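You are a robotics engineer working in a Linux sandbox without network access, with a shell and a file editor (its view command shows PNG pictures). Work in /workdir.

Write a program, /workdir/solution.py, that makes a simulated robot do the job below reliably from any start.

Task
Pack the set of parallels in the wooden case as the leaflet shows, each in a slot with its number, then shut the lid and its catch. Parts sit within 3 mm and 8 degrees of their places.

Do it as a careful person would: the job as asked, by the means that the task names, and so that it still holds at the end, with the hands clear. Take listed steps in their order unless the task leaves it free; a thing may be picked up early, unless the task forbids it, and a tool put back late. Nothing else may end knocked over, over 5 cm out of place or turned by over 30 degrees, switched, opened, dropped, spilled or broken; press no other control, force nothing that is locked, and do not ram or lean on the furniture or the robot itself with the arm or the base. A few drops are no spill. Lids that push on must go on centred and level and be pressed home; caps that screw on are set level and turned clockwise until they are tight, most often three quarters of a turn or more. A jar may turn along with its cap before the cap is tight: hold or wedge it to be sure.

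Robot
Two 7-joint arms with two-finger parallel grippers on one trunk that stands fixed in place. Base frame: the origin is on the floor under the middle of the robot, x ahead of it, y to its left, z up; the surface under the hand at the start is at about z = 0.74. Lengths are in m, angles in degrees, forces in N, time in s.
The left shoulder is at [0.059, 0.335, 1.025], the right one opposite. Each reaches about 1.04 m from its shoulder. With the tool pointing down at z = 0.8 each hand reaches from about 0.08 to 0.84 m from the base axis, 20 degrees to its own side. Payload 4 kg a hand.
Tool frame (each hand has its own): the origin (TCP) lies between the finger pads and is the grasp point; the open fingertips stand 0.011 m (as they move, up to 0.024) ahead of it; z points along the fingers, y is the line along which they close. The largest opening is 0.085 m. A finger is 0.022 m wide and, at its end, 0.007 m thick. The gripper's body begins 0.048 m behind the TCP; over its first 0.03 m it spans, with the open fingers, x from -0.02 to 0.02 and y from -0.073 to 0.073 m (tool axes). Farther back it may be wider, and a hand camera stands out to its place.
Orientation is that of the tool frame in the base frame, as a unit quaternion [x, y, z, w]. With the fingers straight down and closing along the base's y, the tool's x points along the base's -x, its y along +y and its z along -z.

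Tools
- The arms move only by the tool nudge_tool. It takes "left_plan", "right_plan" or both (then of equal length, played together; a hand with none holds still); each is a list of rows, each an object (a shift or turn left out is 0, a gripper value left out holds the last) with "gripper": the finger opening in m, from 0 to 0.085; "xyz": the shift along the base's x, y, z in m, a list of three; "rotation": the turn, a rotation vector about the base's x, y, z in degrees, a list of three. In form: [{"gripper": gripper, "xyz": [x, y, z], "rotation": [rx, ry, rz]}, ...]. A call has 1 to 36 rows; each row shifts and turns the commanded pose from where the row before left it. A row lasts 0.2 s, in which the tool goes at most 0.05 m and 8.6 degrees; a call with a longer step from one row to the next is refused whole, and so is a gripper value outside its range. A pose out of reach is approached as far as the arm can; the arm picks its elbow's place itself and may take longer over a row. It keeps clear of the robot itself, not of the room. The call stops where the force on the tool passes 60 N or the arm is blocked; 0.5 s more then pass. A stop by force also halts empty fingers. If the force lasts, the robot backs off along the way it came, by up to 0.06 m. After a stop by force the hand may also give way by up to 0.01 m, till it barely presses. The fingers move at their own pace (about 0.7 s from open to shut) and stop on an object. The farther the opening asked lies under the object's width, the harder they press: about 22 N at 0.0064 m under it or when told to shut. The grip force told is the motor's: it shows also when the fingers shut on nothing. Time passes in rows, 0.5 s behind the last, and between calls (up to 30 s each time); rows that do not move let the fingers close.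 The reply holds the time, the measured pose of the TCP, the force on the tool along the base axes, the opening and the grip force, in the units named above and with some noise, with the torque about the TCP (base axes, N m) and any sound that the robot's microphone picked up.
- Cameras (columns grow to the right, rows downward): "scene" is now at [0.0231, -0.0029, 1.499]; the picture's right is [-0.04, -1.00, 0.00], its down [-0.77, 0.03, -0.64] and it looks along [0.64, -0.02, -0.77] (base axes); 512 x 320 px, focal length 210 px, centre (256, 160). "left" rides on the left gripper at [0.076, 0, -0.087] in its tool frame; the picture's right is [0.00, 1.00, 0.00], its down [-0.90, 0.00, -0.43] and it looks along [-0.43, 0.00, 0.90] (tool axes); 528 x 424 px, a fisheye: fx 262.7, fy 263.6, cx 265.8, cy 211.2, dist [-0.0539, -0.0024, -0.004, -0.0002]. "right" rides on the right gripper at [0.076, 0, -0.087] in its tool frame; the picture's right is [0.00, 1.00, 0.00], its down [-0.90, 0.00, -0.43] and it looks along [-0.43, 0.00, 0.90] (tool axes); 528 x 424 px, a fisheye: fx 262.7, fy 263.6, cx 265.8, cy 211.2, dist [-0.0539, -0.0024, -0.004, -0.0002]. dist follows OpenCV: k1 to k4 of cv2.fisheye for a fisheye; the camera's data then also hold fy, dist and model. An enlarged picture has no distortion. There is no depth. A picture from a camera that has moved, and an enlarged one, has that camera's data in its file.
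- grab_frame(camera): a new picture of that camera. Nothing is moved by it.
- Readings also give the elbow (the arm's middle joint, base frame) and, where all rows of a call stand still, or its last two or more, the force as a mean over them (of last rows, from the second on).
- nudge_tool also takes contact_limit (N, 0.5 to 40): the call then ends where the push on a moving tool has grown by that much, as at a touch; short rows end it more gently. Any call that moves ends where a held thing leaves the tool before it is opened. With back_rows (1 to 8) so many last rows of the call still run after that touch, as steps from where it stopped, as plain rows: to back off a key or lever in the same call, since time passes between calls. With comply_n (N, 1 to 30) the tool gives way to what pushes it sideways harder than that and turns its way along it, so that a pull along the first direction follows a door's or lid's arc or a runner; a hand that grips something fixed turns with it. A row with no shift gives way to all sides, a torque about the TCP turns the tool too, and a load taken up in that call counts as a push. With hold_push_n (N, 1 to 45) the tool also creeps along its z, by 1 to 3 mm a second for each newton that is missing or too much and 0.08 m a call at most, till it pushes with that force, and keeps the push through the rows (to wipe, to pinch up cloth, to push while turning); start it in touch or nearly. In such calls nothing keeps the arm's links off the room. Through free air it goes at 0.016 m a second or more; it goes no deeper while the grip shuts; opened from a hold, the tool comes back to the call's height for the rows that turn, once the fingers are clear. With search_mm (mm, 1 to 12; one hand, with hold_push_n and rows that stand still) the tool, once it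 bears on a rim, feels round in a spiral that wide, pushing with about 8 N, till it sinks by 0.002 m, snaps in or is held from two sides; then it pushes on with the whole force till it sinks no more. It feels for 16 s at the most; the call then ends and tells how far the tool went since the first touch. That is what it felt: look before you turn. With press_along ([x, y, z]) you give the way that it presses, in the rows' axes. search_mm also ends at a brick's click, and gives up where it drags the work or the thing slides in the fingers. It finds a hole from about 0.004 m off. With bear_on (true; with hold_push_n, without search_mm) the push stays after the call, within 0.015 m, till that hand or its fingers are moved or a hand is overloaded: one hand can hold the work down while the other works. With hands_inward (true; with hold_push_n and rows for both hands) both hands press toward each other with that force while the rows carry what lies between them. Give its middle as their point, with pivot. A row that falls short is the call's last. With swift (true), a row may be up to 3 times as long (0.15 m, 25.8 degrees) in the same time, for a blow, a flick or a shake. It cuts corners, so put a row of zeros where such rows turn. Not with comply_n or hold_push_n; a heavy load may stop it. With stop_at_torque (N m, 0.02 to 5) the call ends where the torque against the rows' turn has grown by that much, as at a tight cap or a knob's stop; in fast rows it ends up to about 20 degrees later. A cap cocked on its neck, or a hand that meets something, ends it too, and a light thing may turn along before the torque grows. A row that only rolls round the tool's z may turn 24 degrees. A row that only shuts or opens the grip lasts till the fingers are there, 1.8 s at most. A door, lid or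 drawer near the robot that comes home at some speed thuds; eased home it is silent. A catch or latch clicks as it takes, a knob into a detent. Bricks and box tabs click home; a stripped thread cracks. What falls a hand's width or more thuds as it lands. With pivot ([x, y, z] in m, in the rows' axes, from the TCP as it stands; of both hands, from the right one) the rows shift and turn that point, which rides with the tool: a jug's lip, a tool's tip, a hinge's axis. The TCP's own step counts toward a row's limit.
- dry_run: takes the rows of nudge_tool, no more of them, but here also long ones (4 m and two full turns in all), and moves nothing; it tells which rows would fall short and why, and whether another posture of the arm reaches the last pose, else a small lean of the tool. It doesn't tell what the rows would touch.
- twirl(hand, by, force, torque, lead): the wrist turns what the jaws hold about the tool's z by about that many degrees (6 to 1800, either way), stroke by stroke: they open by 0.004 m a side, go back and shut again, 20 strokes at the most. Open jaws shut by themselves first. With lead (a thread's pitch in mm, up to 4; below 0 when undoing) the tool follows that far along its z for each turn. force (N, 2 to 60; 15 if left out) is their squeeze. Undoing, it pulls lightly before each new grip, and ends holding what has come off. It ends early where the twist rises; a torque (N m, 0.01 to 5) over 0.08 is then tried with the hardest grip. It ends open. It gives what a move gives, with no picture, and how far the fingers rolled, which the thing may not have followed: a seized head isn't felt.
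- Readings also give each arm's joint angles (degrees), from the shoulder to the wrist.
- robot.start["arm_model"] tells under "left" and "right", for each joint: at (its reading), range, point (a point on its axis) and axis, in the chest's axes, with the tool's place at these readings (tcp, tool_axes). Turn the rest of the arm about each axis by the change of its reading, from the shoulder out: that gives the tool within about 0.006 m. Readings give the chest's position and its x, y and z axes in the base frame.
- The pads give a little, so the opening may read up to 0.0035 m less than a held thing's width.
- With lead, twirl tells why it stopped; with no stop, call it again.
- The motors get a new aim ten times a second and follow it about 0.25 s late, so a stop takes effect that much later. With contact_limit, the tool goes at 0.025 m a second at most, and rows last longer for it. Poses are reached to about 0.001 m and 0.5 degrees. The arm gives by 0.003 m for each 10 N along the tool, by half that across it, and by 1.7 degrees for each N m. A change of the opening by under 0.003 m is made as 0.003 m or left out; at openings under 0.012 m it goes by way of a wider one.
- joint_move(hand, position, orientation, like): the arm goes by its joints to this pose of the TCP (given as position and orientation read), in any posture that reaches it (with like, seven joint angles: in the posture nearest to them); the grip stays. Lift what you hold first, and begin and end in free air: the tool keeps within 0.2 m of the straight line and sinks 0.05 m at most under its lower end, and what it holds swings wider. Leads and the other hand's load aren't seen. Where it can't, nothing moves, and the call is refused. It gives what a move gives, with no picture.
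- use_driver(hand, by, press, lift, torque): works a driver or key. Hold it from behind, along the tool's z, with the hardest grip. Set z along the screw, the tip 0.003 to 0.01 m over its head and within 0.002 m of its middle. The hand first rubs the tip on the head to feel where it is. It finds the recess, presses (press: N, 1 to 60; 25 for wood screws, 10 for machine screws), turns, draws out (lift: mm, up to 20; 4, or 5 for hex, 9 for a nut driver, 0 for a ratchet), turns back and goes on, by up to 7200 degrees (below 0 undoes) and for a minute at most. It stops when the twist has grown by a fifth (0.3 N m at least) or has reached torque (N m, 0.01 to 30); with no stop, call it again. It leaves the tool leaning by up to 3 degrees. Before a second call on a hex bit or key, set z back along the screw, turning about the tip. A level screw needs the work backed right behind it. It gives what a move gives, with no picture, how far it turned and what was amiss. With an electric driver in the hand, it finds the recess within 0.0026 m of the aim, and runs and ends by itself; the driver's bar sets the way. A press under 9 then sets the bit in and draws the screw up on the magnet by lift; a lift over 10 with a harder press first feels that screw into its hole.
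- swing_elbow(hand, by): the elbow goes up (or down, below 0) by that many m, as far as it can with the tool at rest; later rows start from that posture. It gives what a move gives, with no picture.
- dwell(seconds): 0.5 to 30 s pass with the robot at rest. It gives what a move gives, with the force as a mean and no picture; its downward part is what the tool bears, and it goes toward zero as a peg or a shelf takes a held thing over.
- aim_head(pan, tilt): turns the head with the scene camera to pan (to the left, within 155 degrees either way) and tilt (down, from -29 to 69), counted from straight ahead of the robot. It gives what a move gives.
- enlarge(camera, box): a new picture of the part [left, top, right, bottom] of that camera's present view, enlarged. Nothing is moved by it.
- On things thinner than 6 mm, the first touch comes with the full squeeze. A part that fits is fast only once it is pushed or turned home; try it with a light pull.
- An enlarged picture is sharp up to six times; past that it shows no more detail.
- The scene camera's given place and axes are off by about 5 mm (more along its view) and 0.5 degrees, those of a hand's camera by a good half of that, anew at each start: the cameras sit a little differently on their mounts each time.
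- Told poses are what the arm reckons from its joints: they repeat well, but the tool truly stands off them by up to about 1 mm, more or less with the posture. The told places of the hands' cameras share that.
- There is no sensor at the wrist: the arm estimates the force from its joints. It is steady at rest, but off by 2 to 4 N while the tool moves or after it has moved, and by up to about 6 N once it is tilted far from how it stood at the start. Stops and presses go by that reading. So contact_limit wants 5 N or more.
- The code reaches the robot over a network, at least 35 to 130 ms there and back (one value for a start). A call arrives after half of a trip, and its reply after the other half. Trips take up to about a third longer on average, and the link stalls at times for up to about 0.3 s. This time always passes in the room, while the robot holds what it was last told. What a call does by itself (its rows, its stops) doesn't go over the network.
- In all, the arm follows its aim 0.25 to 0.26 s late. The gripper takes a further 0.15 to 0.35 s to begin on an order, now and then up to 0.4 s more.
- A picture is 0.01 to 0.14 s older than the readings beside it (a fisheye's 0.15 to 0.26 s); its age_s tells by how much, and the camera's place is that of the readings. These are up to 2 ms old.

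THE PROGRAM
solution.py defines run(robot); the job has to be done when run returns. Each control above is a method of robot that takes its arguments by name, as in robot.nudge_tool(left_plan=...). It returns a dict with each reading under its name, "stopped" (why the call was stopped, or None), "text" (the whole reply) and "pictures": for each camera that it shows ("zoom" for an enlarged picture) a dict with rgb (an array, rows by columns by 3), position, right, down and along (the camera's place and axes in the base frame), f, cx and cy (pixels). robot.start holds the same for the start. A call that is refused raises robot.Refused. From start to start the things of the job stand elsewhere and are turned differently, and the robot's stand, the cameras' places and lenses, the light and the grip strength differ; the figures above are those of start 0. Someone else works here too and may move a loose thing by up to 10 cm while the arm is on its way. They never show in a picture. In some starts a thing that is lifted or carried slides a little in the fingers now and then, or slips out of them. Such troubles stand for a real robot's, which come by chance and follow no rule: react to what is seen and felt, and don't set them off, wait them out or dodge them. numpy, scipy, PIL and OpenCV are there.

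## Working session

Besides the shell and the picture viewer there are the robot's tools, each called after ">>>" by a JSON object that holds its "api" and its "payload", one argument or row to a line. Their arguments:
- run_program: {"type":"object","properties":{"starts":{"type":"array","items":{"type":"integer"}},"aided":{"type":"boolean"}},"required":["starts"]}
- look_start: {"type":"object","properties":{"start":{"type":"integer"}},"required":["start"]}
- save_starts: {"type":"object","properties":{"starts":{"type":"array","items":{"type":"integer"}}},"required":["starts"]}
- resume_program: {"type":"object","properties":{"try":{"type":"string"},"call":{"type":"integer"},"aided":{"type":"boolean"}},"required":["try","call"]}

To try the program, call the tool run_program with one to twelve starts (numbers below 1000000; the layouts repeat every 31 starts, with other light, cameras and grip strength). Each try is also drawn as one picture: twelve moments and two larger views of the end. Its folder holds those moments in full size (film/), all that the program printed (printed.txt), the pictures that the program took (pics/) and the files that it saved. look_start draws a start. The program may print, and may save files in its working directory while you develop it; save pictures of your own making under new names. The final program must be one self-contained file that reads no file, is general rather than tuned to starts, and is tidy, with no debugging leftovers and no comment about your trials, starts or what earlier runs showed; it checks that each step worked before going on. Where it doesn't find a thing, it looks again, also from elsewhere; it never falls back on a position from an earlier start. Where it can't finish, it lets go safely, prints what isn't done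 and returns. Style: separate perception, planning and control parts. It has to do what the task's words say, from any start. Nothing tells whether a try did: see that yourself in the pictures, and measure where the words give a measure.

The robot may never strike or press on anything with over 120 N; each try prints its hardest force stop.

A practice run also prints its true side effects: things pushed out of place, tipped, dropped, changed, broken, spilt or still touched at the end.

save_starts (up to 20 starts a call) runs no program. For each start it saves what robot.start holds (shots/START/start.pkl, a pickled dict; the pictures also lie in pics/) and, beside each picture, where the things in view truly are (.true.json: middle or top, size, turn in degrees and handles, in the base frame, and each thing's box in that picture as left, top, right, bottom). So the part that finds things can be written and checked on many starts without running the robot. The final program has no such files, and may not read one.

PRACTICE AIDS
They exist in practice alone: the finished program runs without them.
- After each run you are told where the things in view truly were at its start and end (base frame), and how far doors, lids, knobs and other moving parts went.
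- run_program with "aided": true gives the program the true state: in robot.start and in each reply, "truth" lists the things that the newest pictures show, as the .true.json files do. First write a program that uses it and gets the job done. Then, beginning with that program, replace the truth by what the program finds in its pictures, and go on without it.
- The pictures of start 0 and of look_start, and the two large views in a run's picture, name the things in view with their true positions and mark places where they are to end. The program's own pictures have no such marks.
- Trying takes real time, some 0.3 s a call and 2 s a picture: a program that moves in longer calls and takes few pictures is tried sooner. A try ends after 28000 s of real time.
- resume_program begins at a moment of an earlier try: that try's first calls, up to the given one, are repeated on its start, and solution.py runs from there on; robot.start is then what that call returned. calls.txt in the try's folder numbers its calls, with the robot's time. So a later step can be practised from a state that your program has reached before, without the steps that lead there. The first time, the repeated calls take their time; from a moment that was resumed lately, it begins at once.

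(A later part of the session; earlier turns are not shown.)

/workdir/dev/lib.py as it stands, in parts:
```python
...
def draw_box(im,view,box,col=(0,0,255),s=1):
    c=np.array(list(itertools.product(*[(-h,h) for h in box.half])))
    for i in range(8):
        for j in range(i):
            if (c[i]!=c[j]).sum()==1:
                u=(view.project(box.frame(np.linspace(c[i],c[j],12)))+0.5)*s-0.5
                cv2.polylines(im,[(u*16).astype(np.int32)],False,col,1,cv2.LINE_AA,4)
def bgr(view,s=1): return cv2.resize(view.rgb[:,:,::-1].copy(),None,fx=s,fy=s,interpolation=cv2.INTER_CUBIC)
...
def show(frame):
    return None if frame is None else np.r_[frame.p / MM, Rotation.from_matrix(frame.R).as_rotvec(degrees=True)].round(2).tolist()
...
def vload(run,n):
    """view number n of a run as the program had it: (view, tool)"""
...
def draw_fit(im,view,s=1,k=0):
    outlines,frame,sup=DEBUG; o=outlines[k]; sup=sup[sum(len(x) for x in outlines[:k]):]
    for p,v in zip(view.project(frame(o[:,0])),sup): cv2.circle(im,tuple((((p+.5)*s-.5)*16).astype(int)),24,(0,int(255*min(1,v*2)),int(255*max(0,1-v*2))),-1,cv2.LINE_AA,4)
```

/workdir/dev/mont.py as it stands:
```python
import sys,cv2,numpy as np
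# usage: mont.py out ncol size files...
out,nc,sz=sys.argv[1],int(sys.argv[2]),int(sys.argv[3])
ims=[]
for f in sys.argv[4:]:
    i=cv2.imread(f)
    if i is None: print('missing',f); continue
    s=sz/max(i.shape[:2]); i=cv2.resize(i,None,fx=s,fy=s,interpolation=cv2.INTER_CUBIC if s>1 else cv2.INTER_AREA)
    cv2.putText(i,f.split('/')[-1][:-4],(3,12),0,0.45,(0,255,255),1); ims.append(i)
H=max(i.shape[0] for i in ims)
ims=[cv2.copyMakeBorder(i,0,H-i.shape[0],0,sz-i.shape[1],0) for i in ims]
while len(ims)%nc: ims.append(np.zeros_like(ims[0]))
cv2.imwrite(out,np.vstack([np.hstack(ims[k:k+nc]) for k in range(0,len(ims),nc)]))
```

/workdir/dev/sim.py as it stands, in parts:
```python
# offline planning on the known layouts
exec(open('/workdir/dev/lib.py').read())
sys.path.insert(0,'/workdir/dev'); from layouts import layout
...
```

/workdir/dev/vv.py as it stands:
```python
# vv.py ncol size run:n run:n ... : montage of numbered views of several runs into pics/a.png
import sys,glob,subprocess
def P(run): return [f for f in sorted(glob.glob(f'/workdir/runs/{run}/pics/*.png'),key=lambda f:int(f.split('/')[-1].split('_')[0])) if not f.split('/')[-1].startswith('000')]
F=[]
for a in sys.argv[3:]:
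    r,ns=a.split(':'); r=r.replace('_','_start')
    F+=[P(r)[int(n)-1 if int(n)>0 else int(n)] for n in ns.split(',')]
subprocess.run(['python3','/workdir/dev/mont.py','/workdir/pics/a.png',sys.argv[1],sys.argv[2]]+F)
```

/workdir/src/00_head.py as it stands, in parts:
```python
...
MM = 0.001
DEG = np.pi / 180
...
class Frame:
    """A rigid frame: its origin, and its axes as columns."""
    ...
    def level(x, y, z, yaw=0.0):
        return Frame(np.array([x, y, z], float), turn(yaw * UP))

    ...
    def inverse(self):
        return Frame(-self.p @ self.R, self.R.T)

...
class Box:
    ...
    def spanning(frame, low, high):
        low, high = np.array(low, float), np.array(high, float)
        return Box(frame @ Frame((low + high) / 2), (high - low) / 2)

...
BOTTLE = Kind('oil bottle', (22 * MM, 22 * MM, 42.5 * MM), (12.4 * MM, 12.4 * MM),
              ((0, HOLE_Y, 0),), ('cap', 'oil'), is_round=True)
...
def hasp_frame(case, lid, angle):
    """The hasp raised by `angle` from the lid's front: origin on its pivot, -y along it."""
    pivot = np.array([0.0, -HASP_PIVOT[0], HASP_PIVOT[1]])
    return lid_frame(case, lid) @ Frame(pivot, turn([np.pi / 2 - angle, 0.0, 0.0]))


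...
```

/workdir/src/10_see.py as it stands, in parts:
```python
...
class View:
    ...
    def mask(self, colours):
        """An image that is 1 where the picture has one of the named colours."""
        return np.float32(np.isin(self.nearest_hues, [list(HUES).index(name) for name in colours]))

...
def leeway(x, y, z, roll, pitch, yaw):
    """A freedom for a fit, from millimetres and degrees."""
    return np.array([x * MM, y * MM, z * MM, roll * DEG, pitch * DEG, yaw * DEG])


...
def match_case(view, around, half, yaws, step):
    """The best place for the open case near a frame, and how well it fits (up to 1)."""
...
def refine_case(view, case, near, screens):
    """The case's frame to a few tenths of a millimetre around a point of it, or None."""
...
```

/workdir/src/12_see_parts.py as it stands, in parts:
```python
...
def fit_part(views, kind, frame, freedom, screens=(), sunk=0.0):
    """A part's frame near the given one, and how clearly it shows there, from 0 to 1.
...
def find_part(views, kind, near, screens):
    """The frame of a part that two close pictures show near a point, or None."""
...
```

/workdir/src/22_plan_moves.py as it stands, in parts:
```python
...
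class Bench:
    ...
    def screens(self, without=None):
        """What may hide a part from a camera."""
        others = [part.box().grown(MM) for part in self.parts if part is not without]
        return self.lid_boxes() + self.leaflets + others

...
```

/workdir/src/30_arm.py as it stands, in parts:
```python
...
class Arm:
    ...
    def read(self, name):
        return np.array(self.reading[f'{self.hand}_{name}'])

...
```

>>> {"api": "run_program", "payload": {
  "starts": [21,28]
}}

```text
start 21: the program ran to its end; ended at 107 s after 63 calls; force stops 0; side effects: none; picture: runs/014_start21/film.png
truly, at the start (base frame, m): wooden case middle [0.578, 0.048, 0.754], turned 175.0 degrees; steel parallel middle [0.486, 0.295, 0.76], turned -90.0 degrees; steel parallel middle [0.518, 0.295, 0.756], turned -90.0 degrees; steel parallel middle [0.55, 0.295, 0.766], turned -90.0 degrees; steel parallel middle [0.582, 0.295, 0.758], turned -90.0 degrees; steel parallel middle [0.614, 0.295, 0.764], turned -90.0 degrees; steel parallel middle [0.646, 0.295, 0.77], turned -90.0 degrees; steel parallel middle [0.678, 0.295, 0.762], turned -90.0 degrees; steel parallel middle [0.71, 0.295, 0.768], turned -90.0 degrees; steel parallel middle [0.486, -0.245, 0.758], turned -90.0 degrees; steel parallel middle [0.518, -0.245, 0.762], turned -90.0 degrees; steel parallel middle [0.55, -0.245, 0.756], turned -90.0 degrees; steel parallel middle [0.582, -0.245, 0.768], turned -90.0 degrees; steel parallel middle [0.614, -0.245, 0.76], turned -90.0 degrees; steel parallel middle [0.646, -0.245, 0.766], turned -90.0 degrees; steel parallel middle [0.678, -0.245, 0.77], turned -90.0 degrees
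truly, at the end (base frame, m): wooden case middle [0.576, 0.046, 0.754], turned 176.0 degrees; steel parallel middle [0.486, 0.295, 0.76], turned -90.0 degrees; steel parallel middle [0.518, 0.295, 0.756], turned -90.0 degrees; steel parallel middle [0.55, 0.295, 0.766], turned -90.0 degrees; steel parallel middle [0.582, 0.295, 0.758], turned -90.0 degrees; steel parallel middle [0.614, 0.295, 0.764], turned -90.0 degrees; steel parallel middle [0.646, 0.295, 0.77], turned -90.0 degrees; steel parallel middle [0.678, 0.295, 0.762], turned -90.0 degrees; steel parallel middle [0.71, 0.295, 0.768], turned -90.0 degrees; steel parallel middle [0.486, -0.245, 0.758], turned -90.0 degrees; steel parallel middle [0.518, -0.245, 0.762], turned -90.0 degrees; steel parallel middle [0.55, -0.245, 0.756], turned -90.0 degrees; steel parallel middle [0.582, -0.245, 0.768], turned -90.0 degrees; steel parallel middle [0.614, -0.245, 0.76], turned -90.0 degrees; steel parallel middle [0.646, -0.245, 0.766], turned -90.0 degrees; steel parallel middle [0.678, -0.245, 0.77], turned -90.0 degrees

start 28: the program ran to its end; ended at 137 s after 72 calls; force stops 0; side effects: none; picture: runs/014_start28/film.png
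truly, at the start (base frame, m): wooden case middle [0.577, -0.047, 0.754], turned -8.0 degrees; steel parallel middle [0.486, 0.195, 0.76], turned -90.0 degrees; steel parallel middle [0.518, 0.195, 0.756], turned -90.0 degrees; steel parallel middle [0.55, 0.195, 0.766], turned -90.0 degrees; steel parallel middle [0.582, 0.195, 0.758], turned -90.0 degrees; steel parallel middle [0.614, 0.195, 0.764], turned -90.0 degrees; steel parallel middle [0.646, 0.195, 0.77], turned -90.0 degrees; steel parallel middle [0.678, 0.195, 0.762], turned -90.0 degrees; steel parallel middle [0.71, 0.195, 0.768], turned -90.0 degrees; steel parallel middle [0.486, -0.345, 0.758], turned -90.0 degrees; steel parallel middle [0.518, -0.345, 0.762], turned -90.0 degrees; steel parallel middle [0.55, -0.345, 0.756], turned -90.0 degrees; steel parallel middle [0.582, -0.345, 0.768], turned -90.0 degrees; steel parallel middle [0.614, -0.345, 0.76], turned -90.0 degrees; steel parallel middle [0.646, -0.345, 0.766], turned -90.0 degrees; steel parallel middle [0.678, -0.345, 0.77], turned -90.0 degrees
truly, at the end (base frame, m): wooden case middle [0.576, -0.047, 0.754], turned -8.0 degrees; steel parallel middle [0.486, 0.195, 0.76], turned -90.0 degrees; steel parallel middle [0.518, 0.195, 0.756], turned -90.0 degrees; steel parallel middle [0.55, 0.195, 0.766], turned -90.0 degrees; steel parallel middle [0.582, 0.195, 0.758], turned -90.0 degrees; steel parallel middle [0.614, 0.195, 0.764], turned -90.0 degrees; steel parallel middle [0.646, 0.195, 0.77], turned -90.0 degrees; steel parallel middle [0.678, 0.195, 0.762], turned -90.0 degrees; steel parallel middle [0.71, 0.195, 0.768], turned -90.0 degrees; steel parallel middle [0.486, -0.345, 0.758], turned -90.0 degrees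; steel parallel middle [0.518, -0.345, 0.762], turned -90.0 degrees; steel parallel middle [0.55, -0.345, 0.756], turned -90.0 degrees; steel parallel middle [0.582, -0.345, 0.768], turned -90.0 degrees; steel parallel middle [0.614, -0.345, 0.76], turned -90.0 degrees; steel parallel middle [0.646, -0.345, 0.766], turned -90.0 degrees; steel parallel middle [0.678, -0.345, 0.77], turned -90.0 degrees
```

```bash
cd /workdir; for s in 21 28; do cut -c1-230 runs/014_start$s/log.txt; done
```

```text
  17.6 v003 LAY [ 0.4015 -0.4125] [0.9925 0.54  ] [array([0.5989, 0.2952, 0.755 ]), array([ 0.5997, -0.2367,  0.755 ])] [(array([0.7765, 0.207 , 0.74  ]), array([0.8065, 0.5385, 0.74  ]))] [0.5769 0.0455 0.768 ] 174.99999999999997
  31.0 v005 CASE AGAIN [-1.0, 0.3, 0.0, 0.0, 0.0, 0.0]
  36.1 v005   elbow left 0.035306974298798366
  43.0 v007 CASE AGAIN [0.0, 0.3, 0.0, 0.0, 0.0, 0.0]
  52.4 v009 CASE AGAIN [0.1, -0.0, 0.0, 0.0, 0.0, 0.0]
  62.8 v011 CASE AGAIN [-0.3, 0.0, 0.0, 0.0, 0.0, 0.0]
  62.8 v011 TROUBLE the case could not be seen closely
  70.9 v012 at F [-1.4 -1.9  1.7] M [ 0.11 -0.32 -0.18] w 0.042 off [-0.2 -0.8 -0. ] None
  72.3 v012   pinch 0.026 [0.  1.5 2.8]
  72.3 v012 pinched F [ 0.1 -1.5  2.8] M [ 0.17 -0.17 -0.03] w 0.026 off [ 0.3 -0.8  0.2] None
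  74.1 v013 hasp 90 F [ 2.7 -3.7  3.7] M [ 0.43 -0.12 -0.2 ] w 0.026 off [ 0.5 -1.7  0.5] None
  75.9 v014 hasp 100 F [ 2.1 -3.4  3.8] M [ 0.23 -0.34 -0.23] w 0.026 off [ 0.5 -0.4  0.3] None
  77.8 v015 hasp 110 F [-1.3 -2.6  5.7] M [ 0.15 -0.3  -0.19] w 0.026 off [-0.7 -2.1  2.2] None
  78.8 v016 !! left None [] OUT OF REACH [ 41.6  66.3  -9.2   2.1   9.7 112.   53. ]
  78.8 v016 hasp 120 F [-1.6 -2.   5.5] M [ 0.25 -0.14  0.01] w 0.026 off [0. 0. 0.] None
  79.8 v017 !! left None [] OUT OF REACH [ 41.9  66.8  -8.9   0.9  10.  112.8  53.1]
  79.8 v017 back F [-5.7 -1.4  6.7] M [ 0.23 -0.27  0.  ] w 0.026 off [0. 0. 0.] None
  82.9 v018 lid 90 F [-3.4  0.3  3.1] M [0.15 0.26 0.07] w 0.026 off [ 0.5  2.4 -2.8] None
  85.3 v019 lid 80 F [-3.3  0.1  6.6] M [-0.01 -0.21 -0.33] w 0.026 off [ 1.1  2.8 -1.1] None
  87.7 v020 lid 70 F [-2.7 -1.   7.7] M [ 0.05  0.01 -0.14] w 0.026 off [1.5 1.6 0.1] None
  90.5 v021 lid 55 F [ 1.1 -4.2  6.8] M [0.26 0.3  0.04] w 0.026 off [ 2.5  1.  -1. ] None
  93.4 v022 lid 40 F [ 2.4 -4.3  4.8] M [0.17 0.29 0.18] w 0.026 off [ 3.4  1.1 -3.4] None
  96.2 v023 lid 25 F [ 2.9 -2.8  2.1] M [0.26 0.23 0.14] w 0.026 off [ 3.8  2.4 -5.1] None
  99.0 v024 lid 10 F [ 1.4 -0.4  0.9] M [0.28 0.   0.33] w 0.026 off [ 3.7  4.2 -5.5] None
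 101.4 v025 lid 3 F [2.1 2.1 0. ] M [0.37 0.24 0.42] w 0.026 off [ 3.8  5.3 -5.2] None
 103.4 v026 lid 0 F [1.8 1.5 5.1] M [ 0.4  -0.22  0.35] w 0.026 off [ 3.6  5.9 -3.4] None
 105.3 v027 released F [-0.8 -1.4  1.6] M [ 0.17 -0.2  -0.22] w 0.0416 off [ 3.6  5.8 -3.6] None
  17.8 v003 LAY [ 0.4045 -0.507 ] [0.988  0.4335] [array([ 0.5961, -0.343 ,  0.755 ]), array([0.6004, 0.1974, 0.755 ])] [(array([0.793 , 0.0945, 0.74  ]), array([0.8215, 0.432 , 0.74  ]))] [ 0.5797 -0.0459  0.768 ] -8.000000000000
  32.9 v005 CAL left [ 0.4598  1.6197 -2.7492] [ 0.0577 -0.2366 -0.0748] [ 0.577  -0.0453  0.768 ] -7.728128109905578
  42.8 v005   elbow right 0.030628851904694443
  50.2 v007 CAL right [ 0.2407 -1.7176 -1.8307] [0.1651 0.1339 0.0645] [ 0.5773 -0.045   0.768 ] -7.799209301952224
  65.7 v009 RACK [('38', [646.0, -345.0]), ('30', [518.0, -344.0]), ('34', [710.0, -345.0]), ('26', [614.0, -345.0]), ('46', [678.0, -344.0]), ('18', [550.0, -344.0]), ('22', [486.0, -344.0]), ('42', [582.0, -344.0]), ('34', [614.
  65.7 v009 SPOTS oilstone [([0.494, -0.22], 1350), ([0.498, -0.233], 934), ([0.418, 0.174], 205), ([0.493, -0.231], 896), ([0.493, -0.23], 1042)]
  79.4 v011   find (Frame(p=array([ 0.4948, -0.23  ,  0.748 ]), R=array([[ 0.6207, -0.784 ,  0.    ],
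       [ 0.784 ,  0.6207,  0.    ],
       [ 0.    ,  0.    ,  1.    ]])), 0.0702700987458229, 0.016203630715608597) [0.36, 0.46, 0.55, 0.45, 0.35, 0.4] [ 0.4945 -0.23    0.7596] [-0.002   0.0037  1.    ]
  79.4 v011 SPOTS oil bottle [([0.412, 0.156], 182), ([0.413, 0.199], 338)]
  89.9 v013   find (Frame(p=array([0.4151, 0.1521, 0.784 ]), R=array([[ 0.9487, -0.3162,  0.    ],
       [ 0.3162,  0.9487,  0.    ],
       [ 0.    ,  0.    ,  1.    ]])), 0.012332875281572342, 0.011384212411940098) [0.35, 0.18, 0.14] [0.4134 0.1509 0.7933] [0.0511 0.009  0.9987]
 100.7 v014 at F [-0.8 -0.2  0.5] M [ 0.   -0.23 -0.05] w 0.042 off [-2.3 -0.  -1. ] None
 102.2 v014   pinch 0.026 [-0.5 -0.2  0.6]
 102.2 v014 pinched F [-0.5 -0.3  0.6] M [ 0.12 -0.64 -0.36] w 0.026 off [-2.1  0.  -0.9] None
 104.0 v015 hasp 90 F [ 0.7 -3.3  3.4] M [-0.12  0.11  0.05] w 0.026 off [-0.3 -2.4  0.1] None
 105.8 v016 hasp 100 F [ 3.  -3.5  2.3] M [0.28 0.05 0.24] w 0.026 off [-0.4 -1.3 -0.1] None
 108.1 v017 hasp 110 F [6.4 0.7 2.1] M [0.13 0.22 0.2 ] w 0.026 off [-1.2 -5.4  2. ] None
 109.6 v018 !! right None [] OUT OF REACH [ 38.6  66.4  10.3   1.1 -12.4 109.2  43.2]
 109.6 v018 hasp 120 F [6.4 1.8 6.5] M [0.03 0.17 0.14] w 0.026 off [0. 0. 0.] None
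 110.4 v019 !! right None [] OUT OF REACH [ 38.6  66.5  10.3   0.9 -12.4 109.3  43.2]
 110.4 v019 back F [5.7 1.9 6.4] M [0.05 0.16 0.09] w 0.026 off [0. 0. 0.] None
 113.5 v020 lid 90 F [3.9 1.7 1.8] M [0.2  0.32 0.3 ] w 0.026 off [-1.5  2.3 -3. ] None
 115.9 v021 lid 80 F [2.6 0.8 3.8] M [ 0.24 -0.43 -0.29] w 0.026 off [-0.7  2.  -1.5] None
 118.3 v022 lid 70 F [4.8 2.6 6.7] M [-0.21  0.26 -0.02] w 0.026 off [ 0.6  1.6 -1.2] None
 121.1 v023 lid 55 F [6.9 1.  3.4] M [ 0.04  0.37 -0.13] w 0.026 off [ 1.4 -0.2 -2.6] None
 123.9 v024 lid 40 F [ 6.5 -2.4  3.9] M [0.22 0.47 0.41] w 0.026 off [ 1.3 -0.3 -3.3] None
 126.8 v025 lid 25 F [ 4.4 -2.3  2. ] M [ 0.26 -0.03  0.18] w 0.026 off [ 0.5  0.  -4.8] None
 129.6 v026 lid 10 F [ 3.1 -1.   2.5] M [ 0.01 -0.37  0.3 ] w 0.026 off [-0.2  1.6 -4.9] None
 132.0 v027 lid 3 F [ 4.  -0.5  1.2] M [ 0.14 -0.05  0.11] w 0.026 off [-0.9  1.8 -5.6] None
 134.0 v028 lid 0 F [ 2.1  1.1 -0.2] M [ 0.14 -0.36 -0.01] w 0.026 off [-0.9  2.5 -5. ] None
 135.4 v029 released F [0.1 2.3 1.2] M [-0.26  0.05 -0.07] w 0.0425 off [-3.4  2.  -6. ] None
```

```bash
cd /workdir; python3 dev/vv.py 6 260 014_28:14,15,16,17,18,19,20,21,22,23,24,25,26,27,28,29,30,31
```

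```text
(no output)
```

View /workdir/pics/a.png

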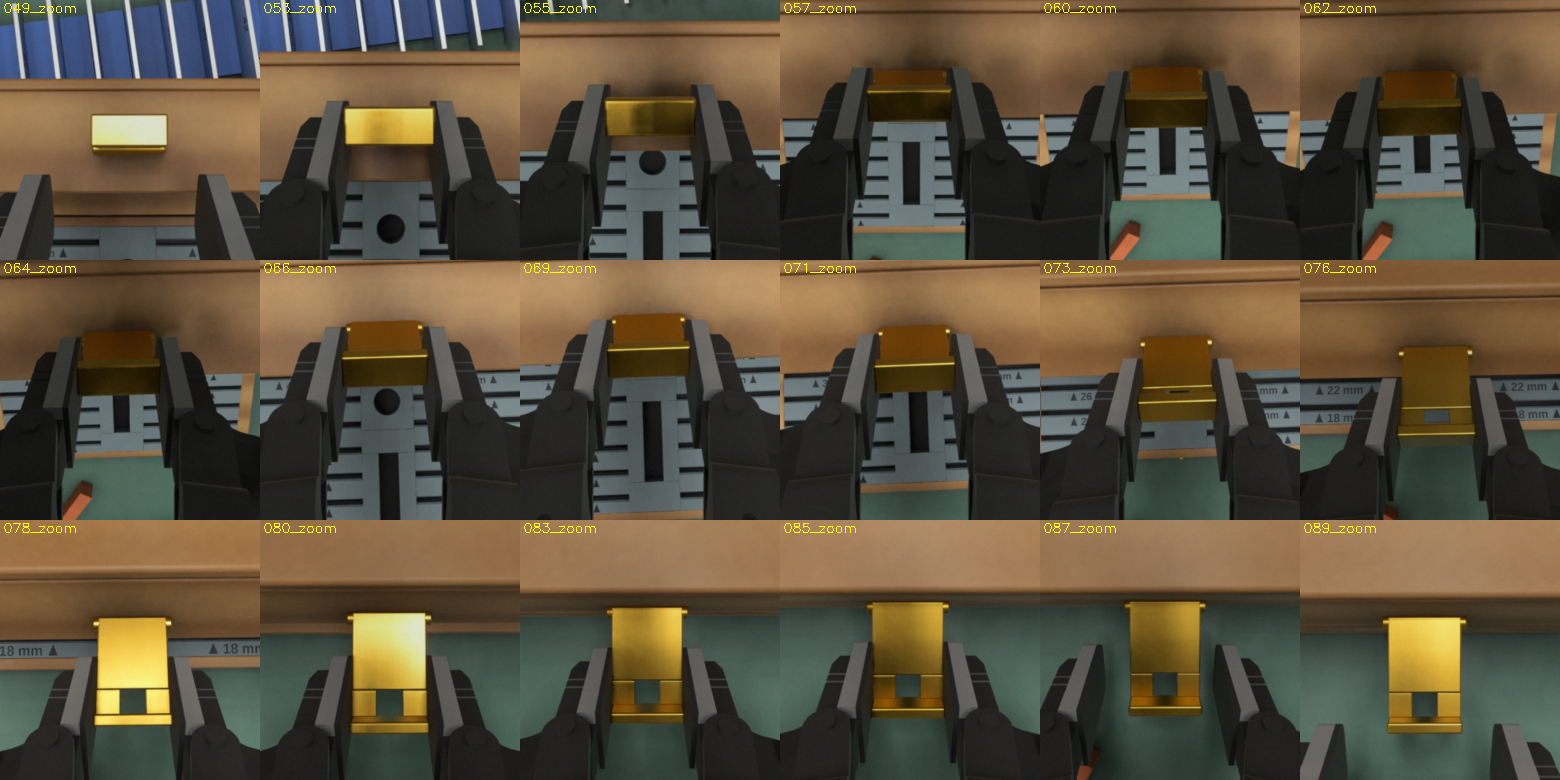

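```bash
cd /workdir; export OMP_NUM_THREADS=1; cat > /tmp/t18.py <<'E'
exec(open('/workdir/dev/lib.py').read())
ims=[]
for run,n in (('014_start21',4),('014_start28',4)):
    v,tool=vload(run,n); case=v.bench.case
    sc,rough=match_case(v,case,0.16,np.arange(-2,3)*DEG,MM)
    c=refine_case(v,rough,rough.p,[]); sup=DEBUG[2]
    print(sc,show(case.inverse()@rough),show(c and case.inverse()@c),len(sup),(sup>0.3).mean(),sup.mean(), v.camera.p)
    im=bgr(v,1); draw_fit(im,v,1); ims.append(im)
v,tool=vload('014_start28',31); case=v.bench.case; im=bgr(v,1)
for a,col in ((80,(0,0,255)),(100,(255,0,0))):
    draw_box(im,v,Box.spanning(hasp_frame(case,0,a*DEG),[-.013,-.038,0],[.013,0,0.0001]),col)
ims.append(im)
cv2.imwrite('pics/a.png',np.hstack(ims))
E
python3 /tmp/t18.py
```

```text
0.7727082 [-0.16, -1.1, 0.0, 0.0, 0.0, 0.0] None 267 0.49063670411985016 0.2937416139576127 [0.602  0.088  0.9681]
0.82606995 [-2.4, 1.07, 0.0, 0.0, 0.0, 0.0] [-1.95, 0.08, -1.2, 0.0, 0.0, 0.22] 269 0.9070631970260223 0.5619683644597772 [ 0.5553 -0.0019  0.9677]
```

View /workdir/pics/a.png

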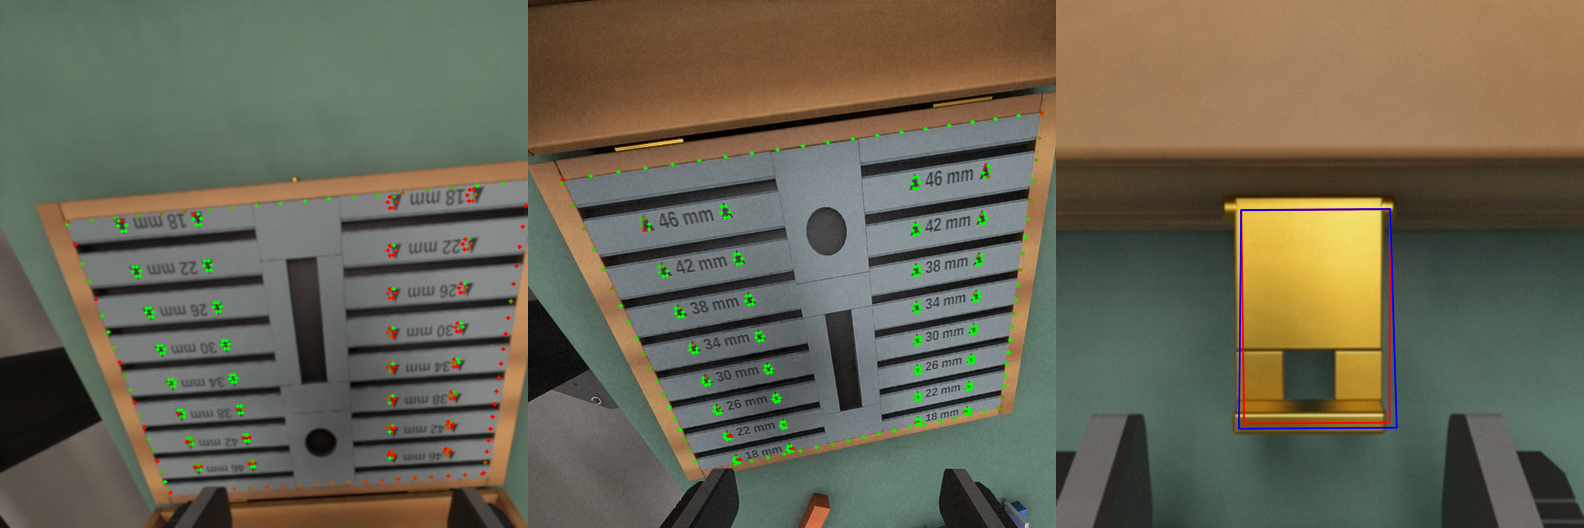

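```bash
cd /workdir; export OMP_NUM_THREADS=1; cat > /tmp/t19.py <<'E'
exec(open('/workdir/dev/lib.py').read())
vs=[vload('014_start28',n)[0] for n in (12,13)]
def log(*a,**k):
    if 'fit' in k: globals()['DEBUG']=k['fit']
    if a: print(*a)
b=vs[0].bench
f=find_part(vs,BOTTLE,np.array([0.412,0.156,0.755]),b.screens())
g,c=fit_part(vs,BOTTLE,Frame.level(0.4151,0.1521,0.7825),leeway(3,3,4,6,5,3),b.screens()); print(g.p,c,[v.camera.p for v in vs])
ims=[]
for k,v in enumerate(vs):
    im=bgr(v,1); draw_fit(im,v,1,k); ims.append(im); m=bgr(v)//2; m[v.mask(('cap',))>0]=(0,0,255); m[v.mask(('oil',))>0]=(0,255,255); m[v.mask(('stone',))>0]=(255,0,255); ims.append(m)
cv2.imwrite('pics/a.png',cv2.resize(np.hstack(ims),None,fx=.75,fy=.75))
E
python3 /tmp/t19.py
```

```text
  find (Frame(p=array([0.4173, 0.1511, 0.766 ]), R=array([[ 0.4472, -0.8944,  0.    ],
       [ 0.8944,  0.4472,  0.    ],
       [ 0.    ,  0.    ,  1.    ]])), 0.02101903222501278, 0.015652483329176903) [np.float64(0.58), np.float64(0.21), np.float64(0.21)] [0.4153 0.152  0.7837] [0.007  0.0002 1.    ]
[0.4152 0.1519 0.7835] 0.5765004955635553 [array([0.4529, 0.2693, 0.9469]), array([0.3732, 0.1309, 0.9475])]
```

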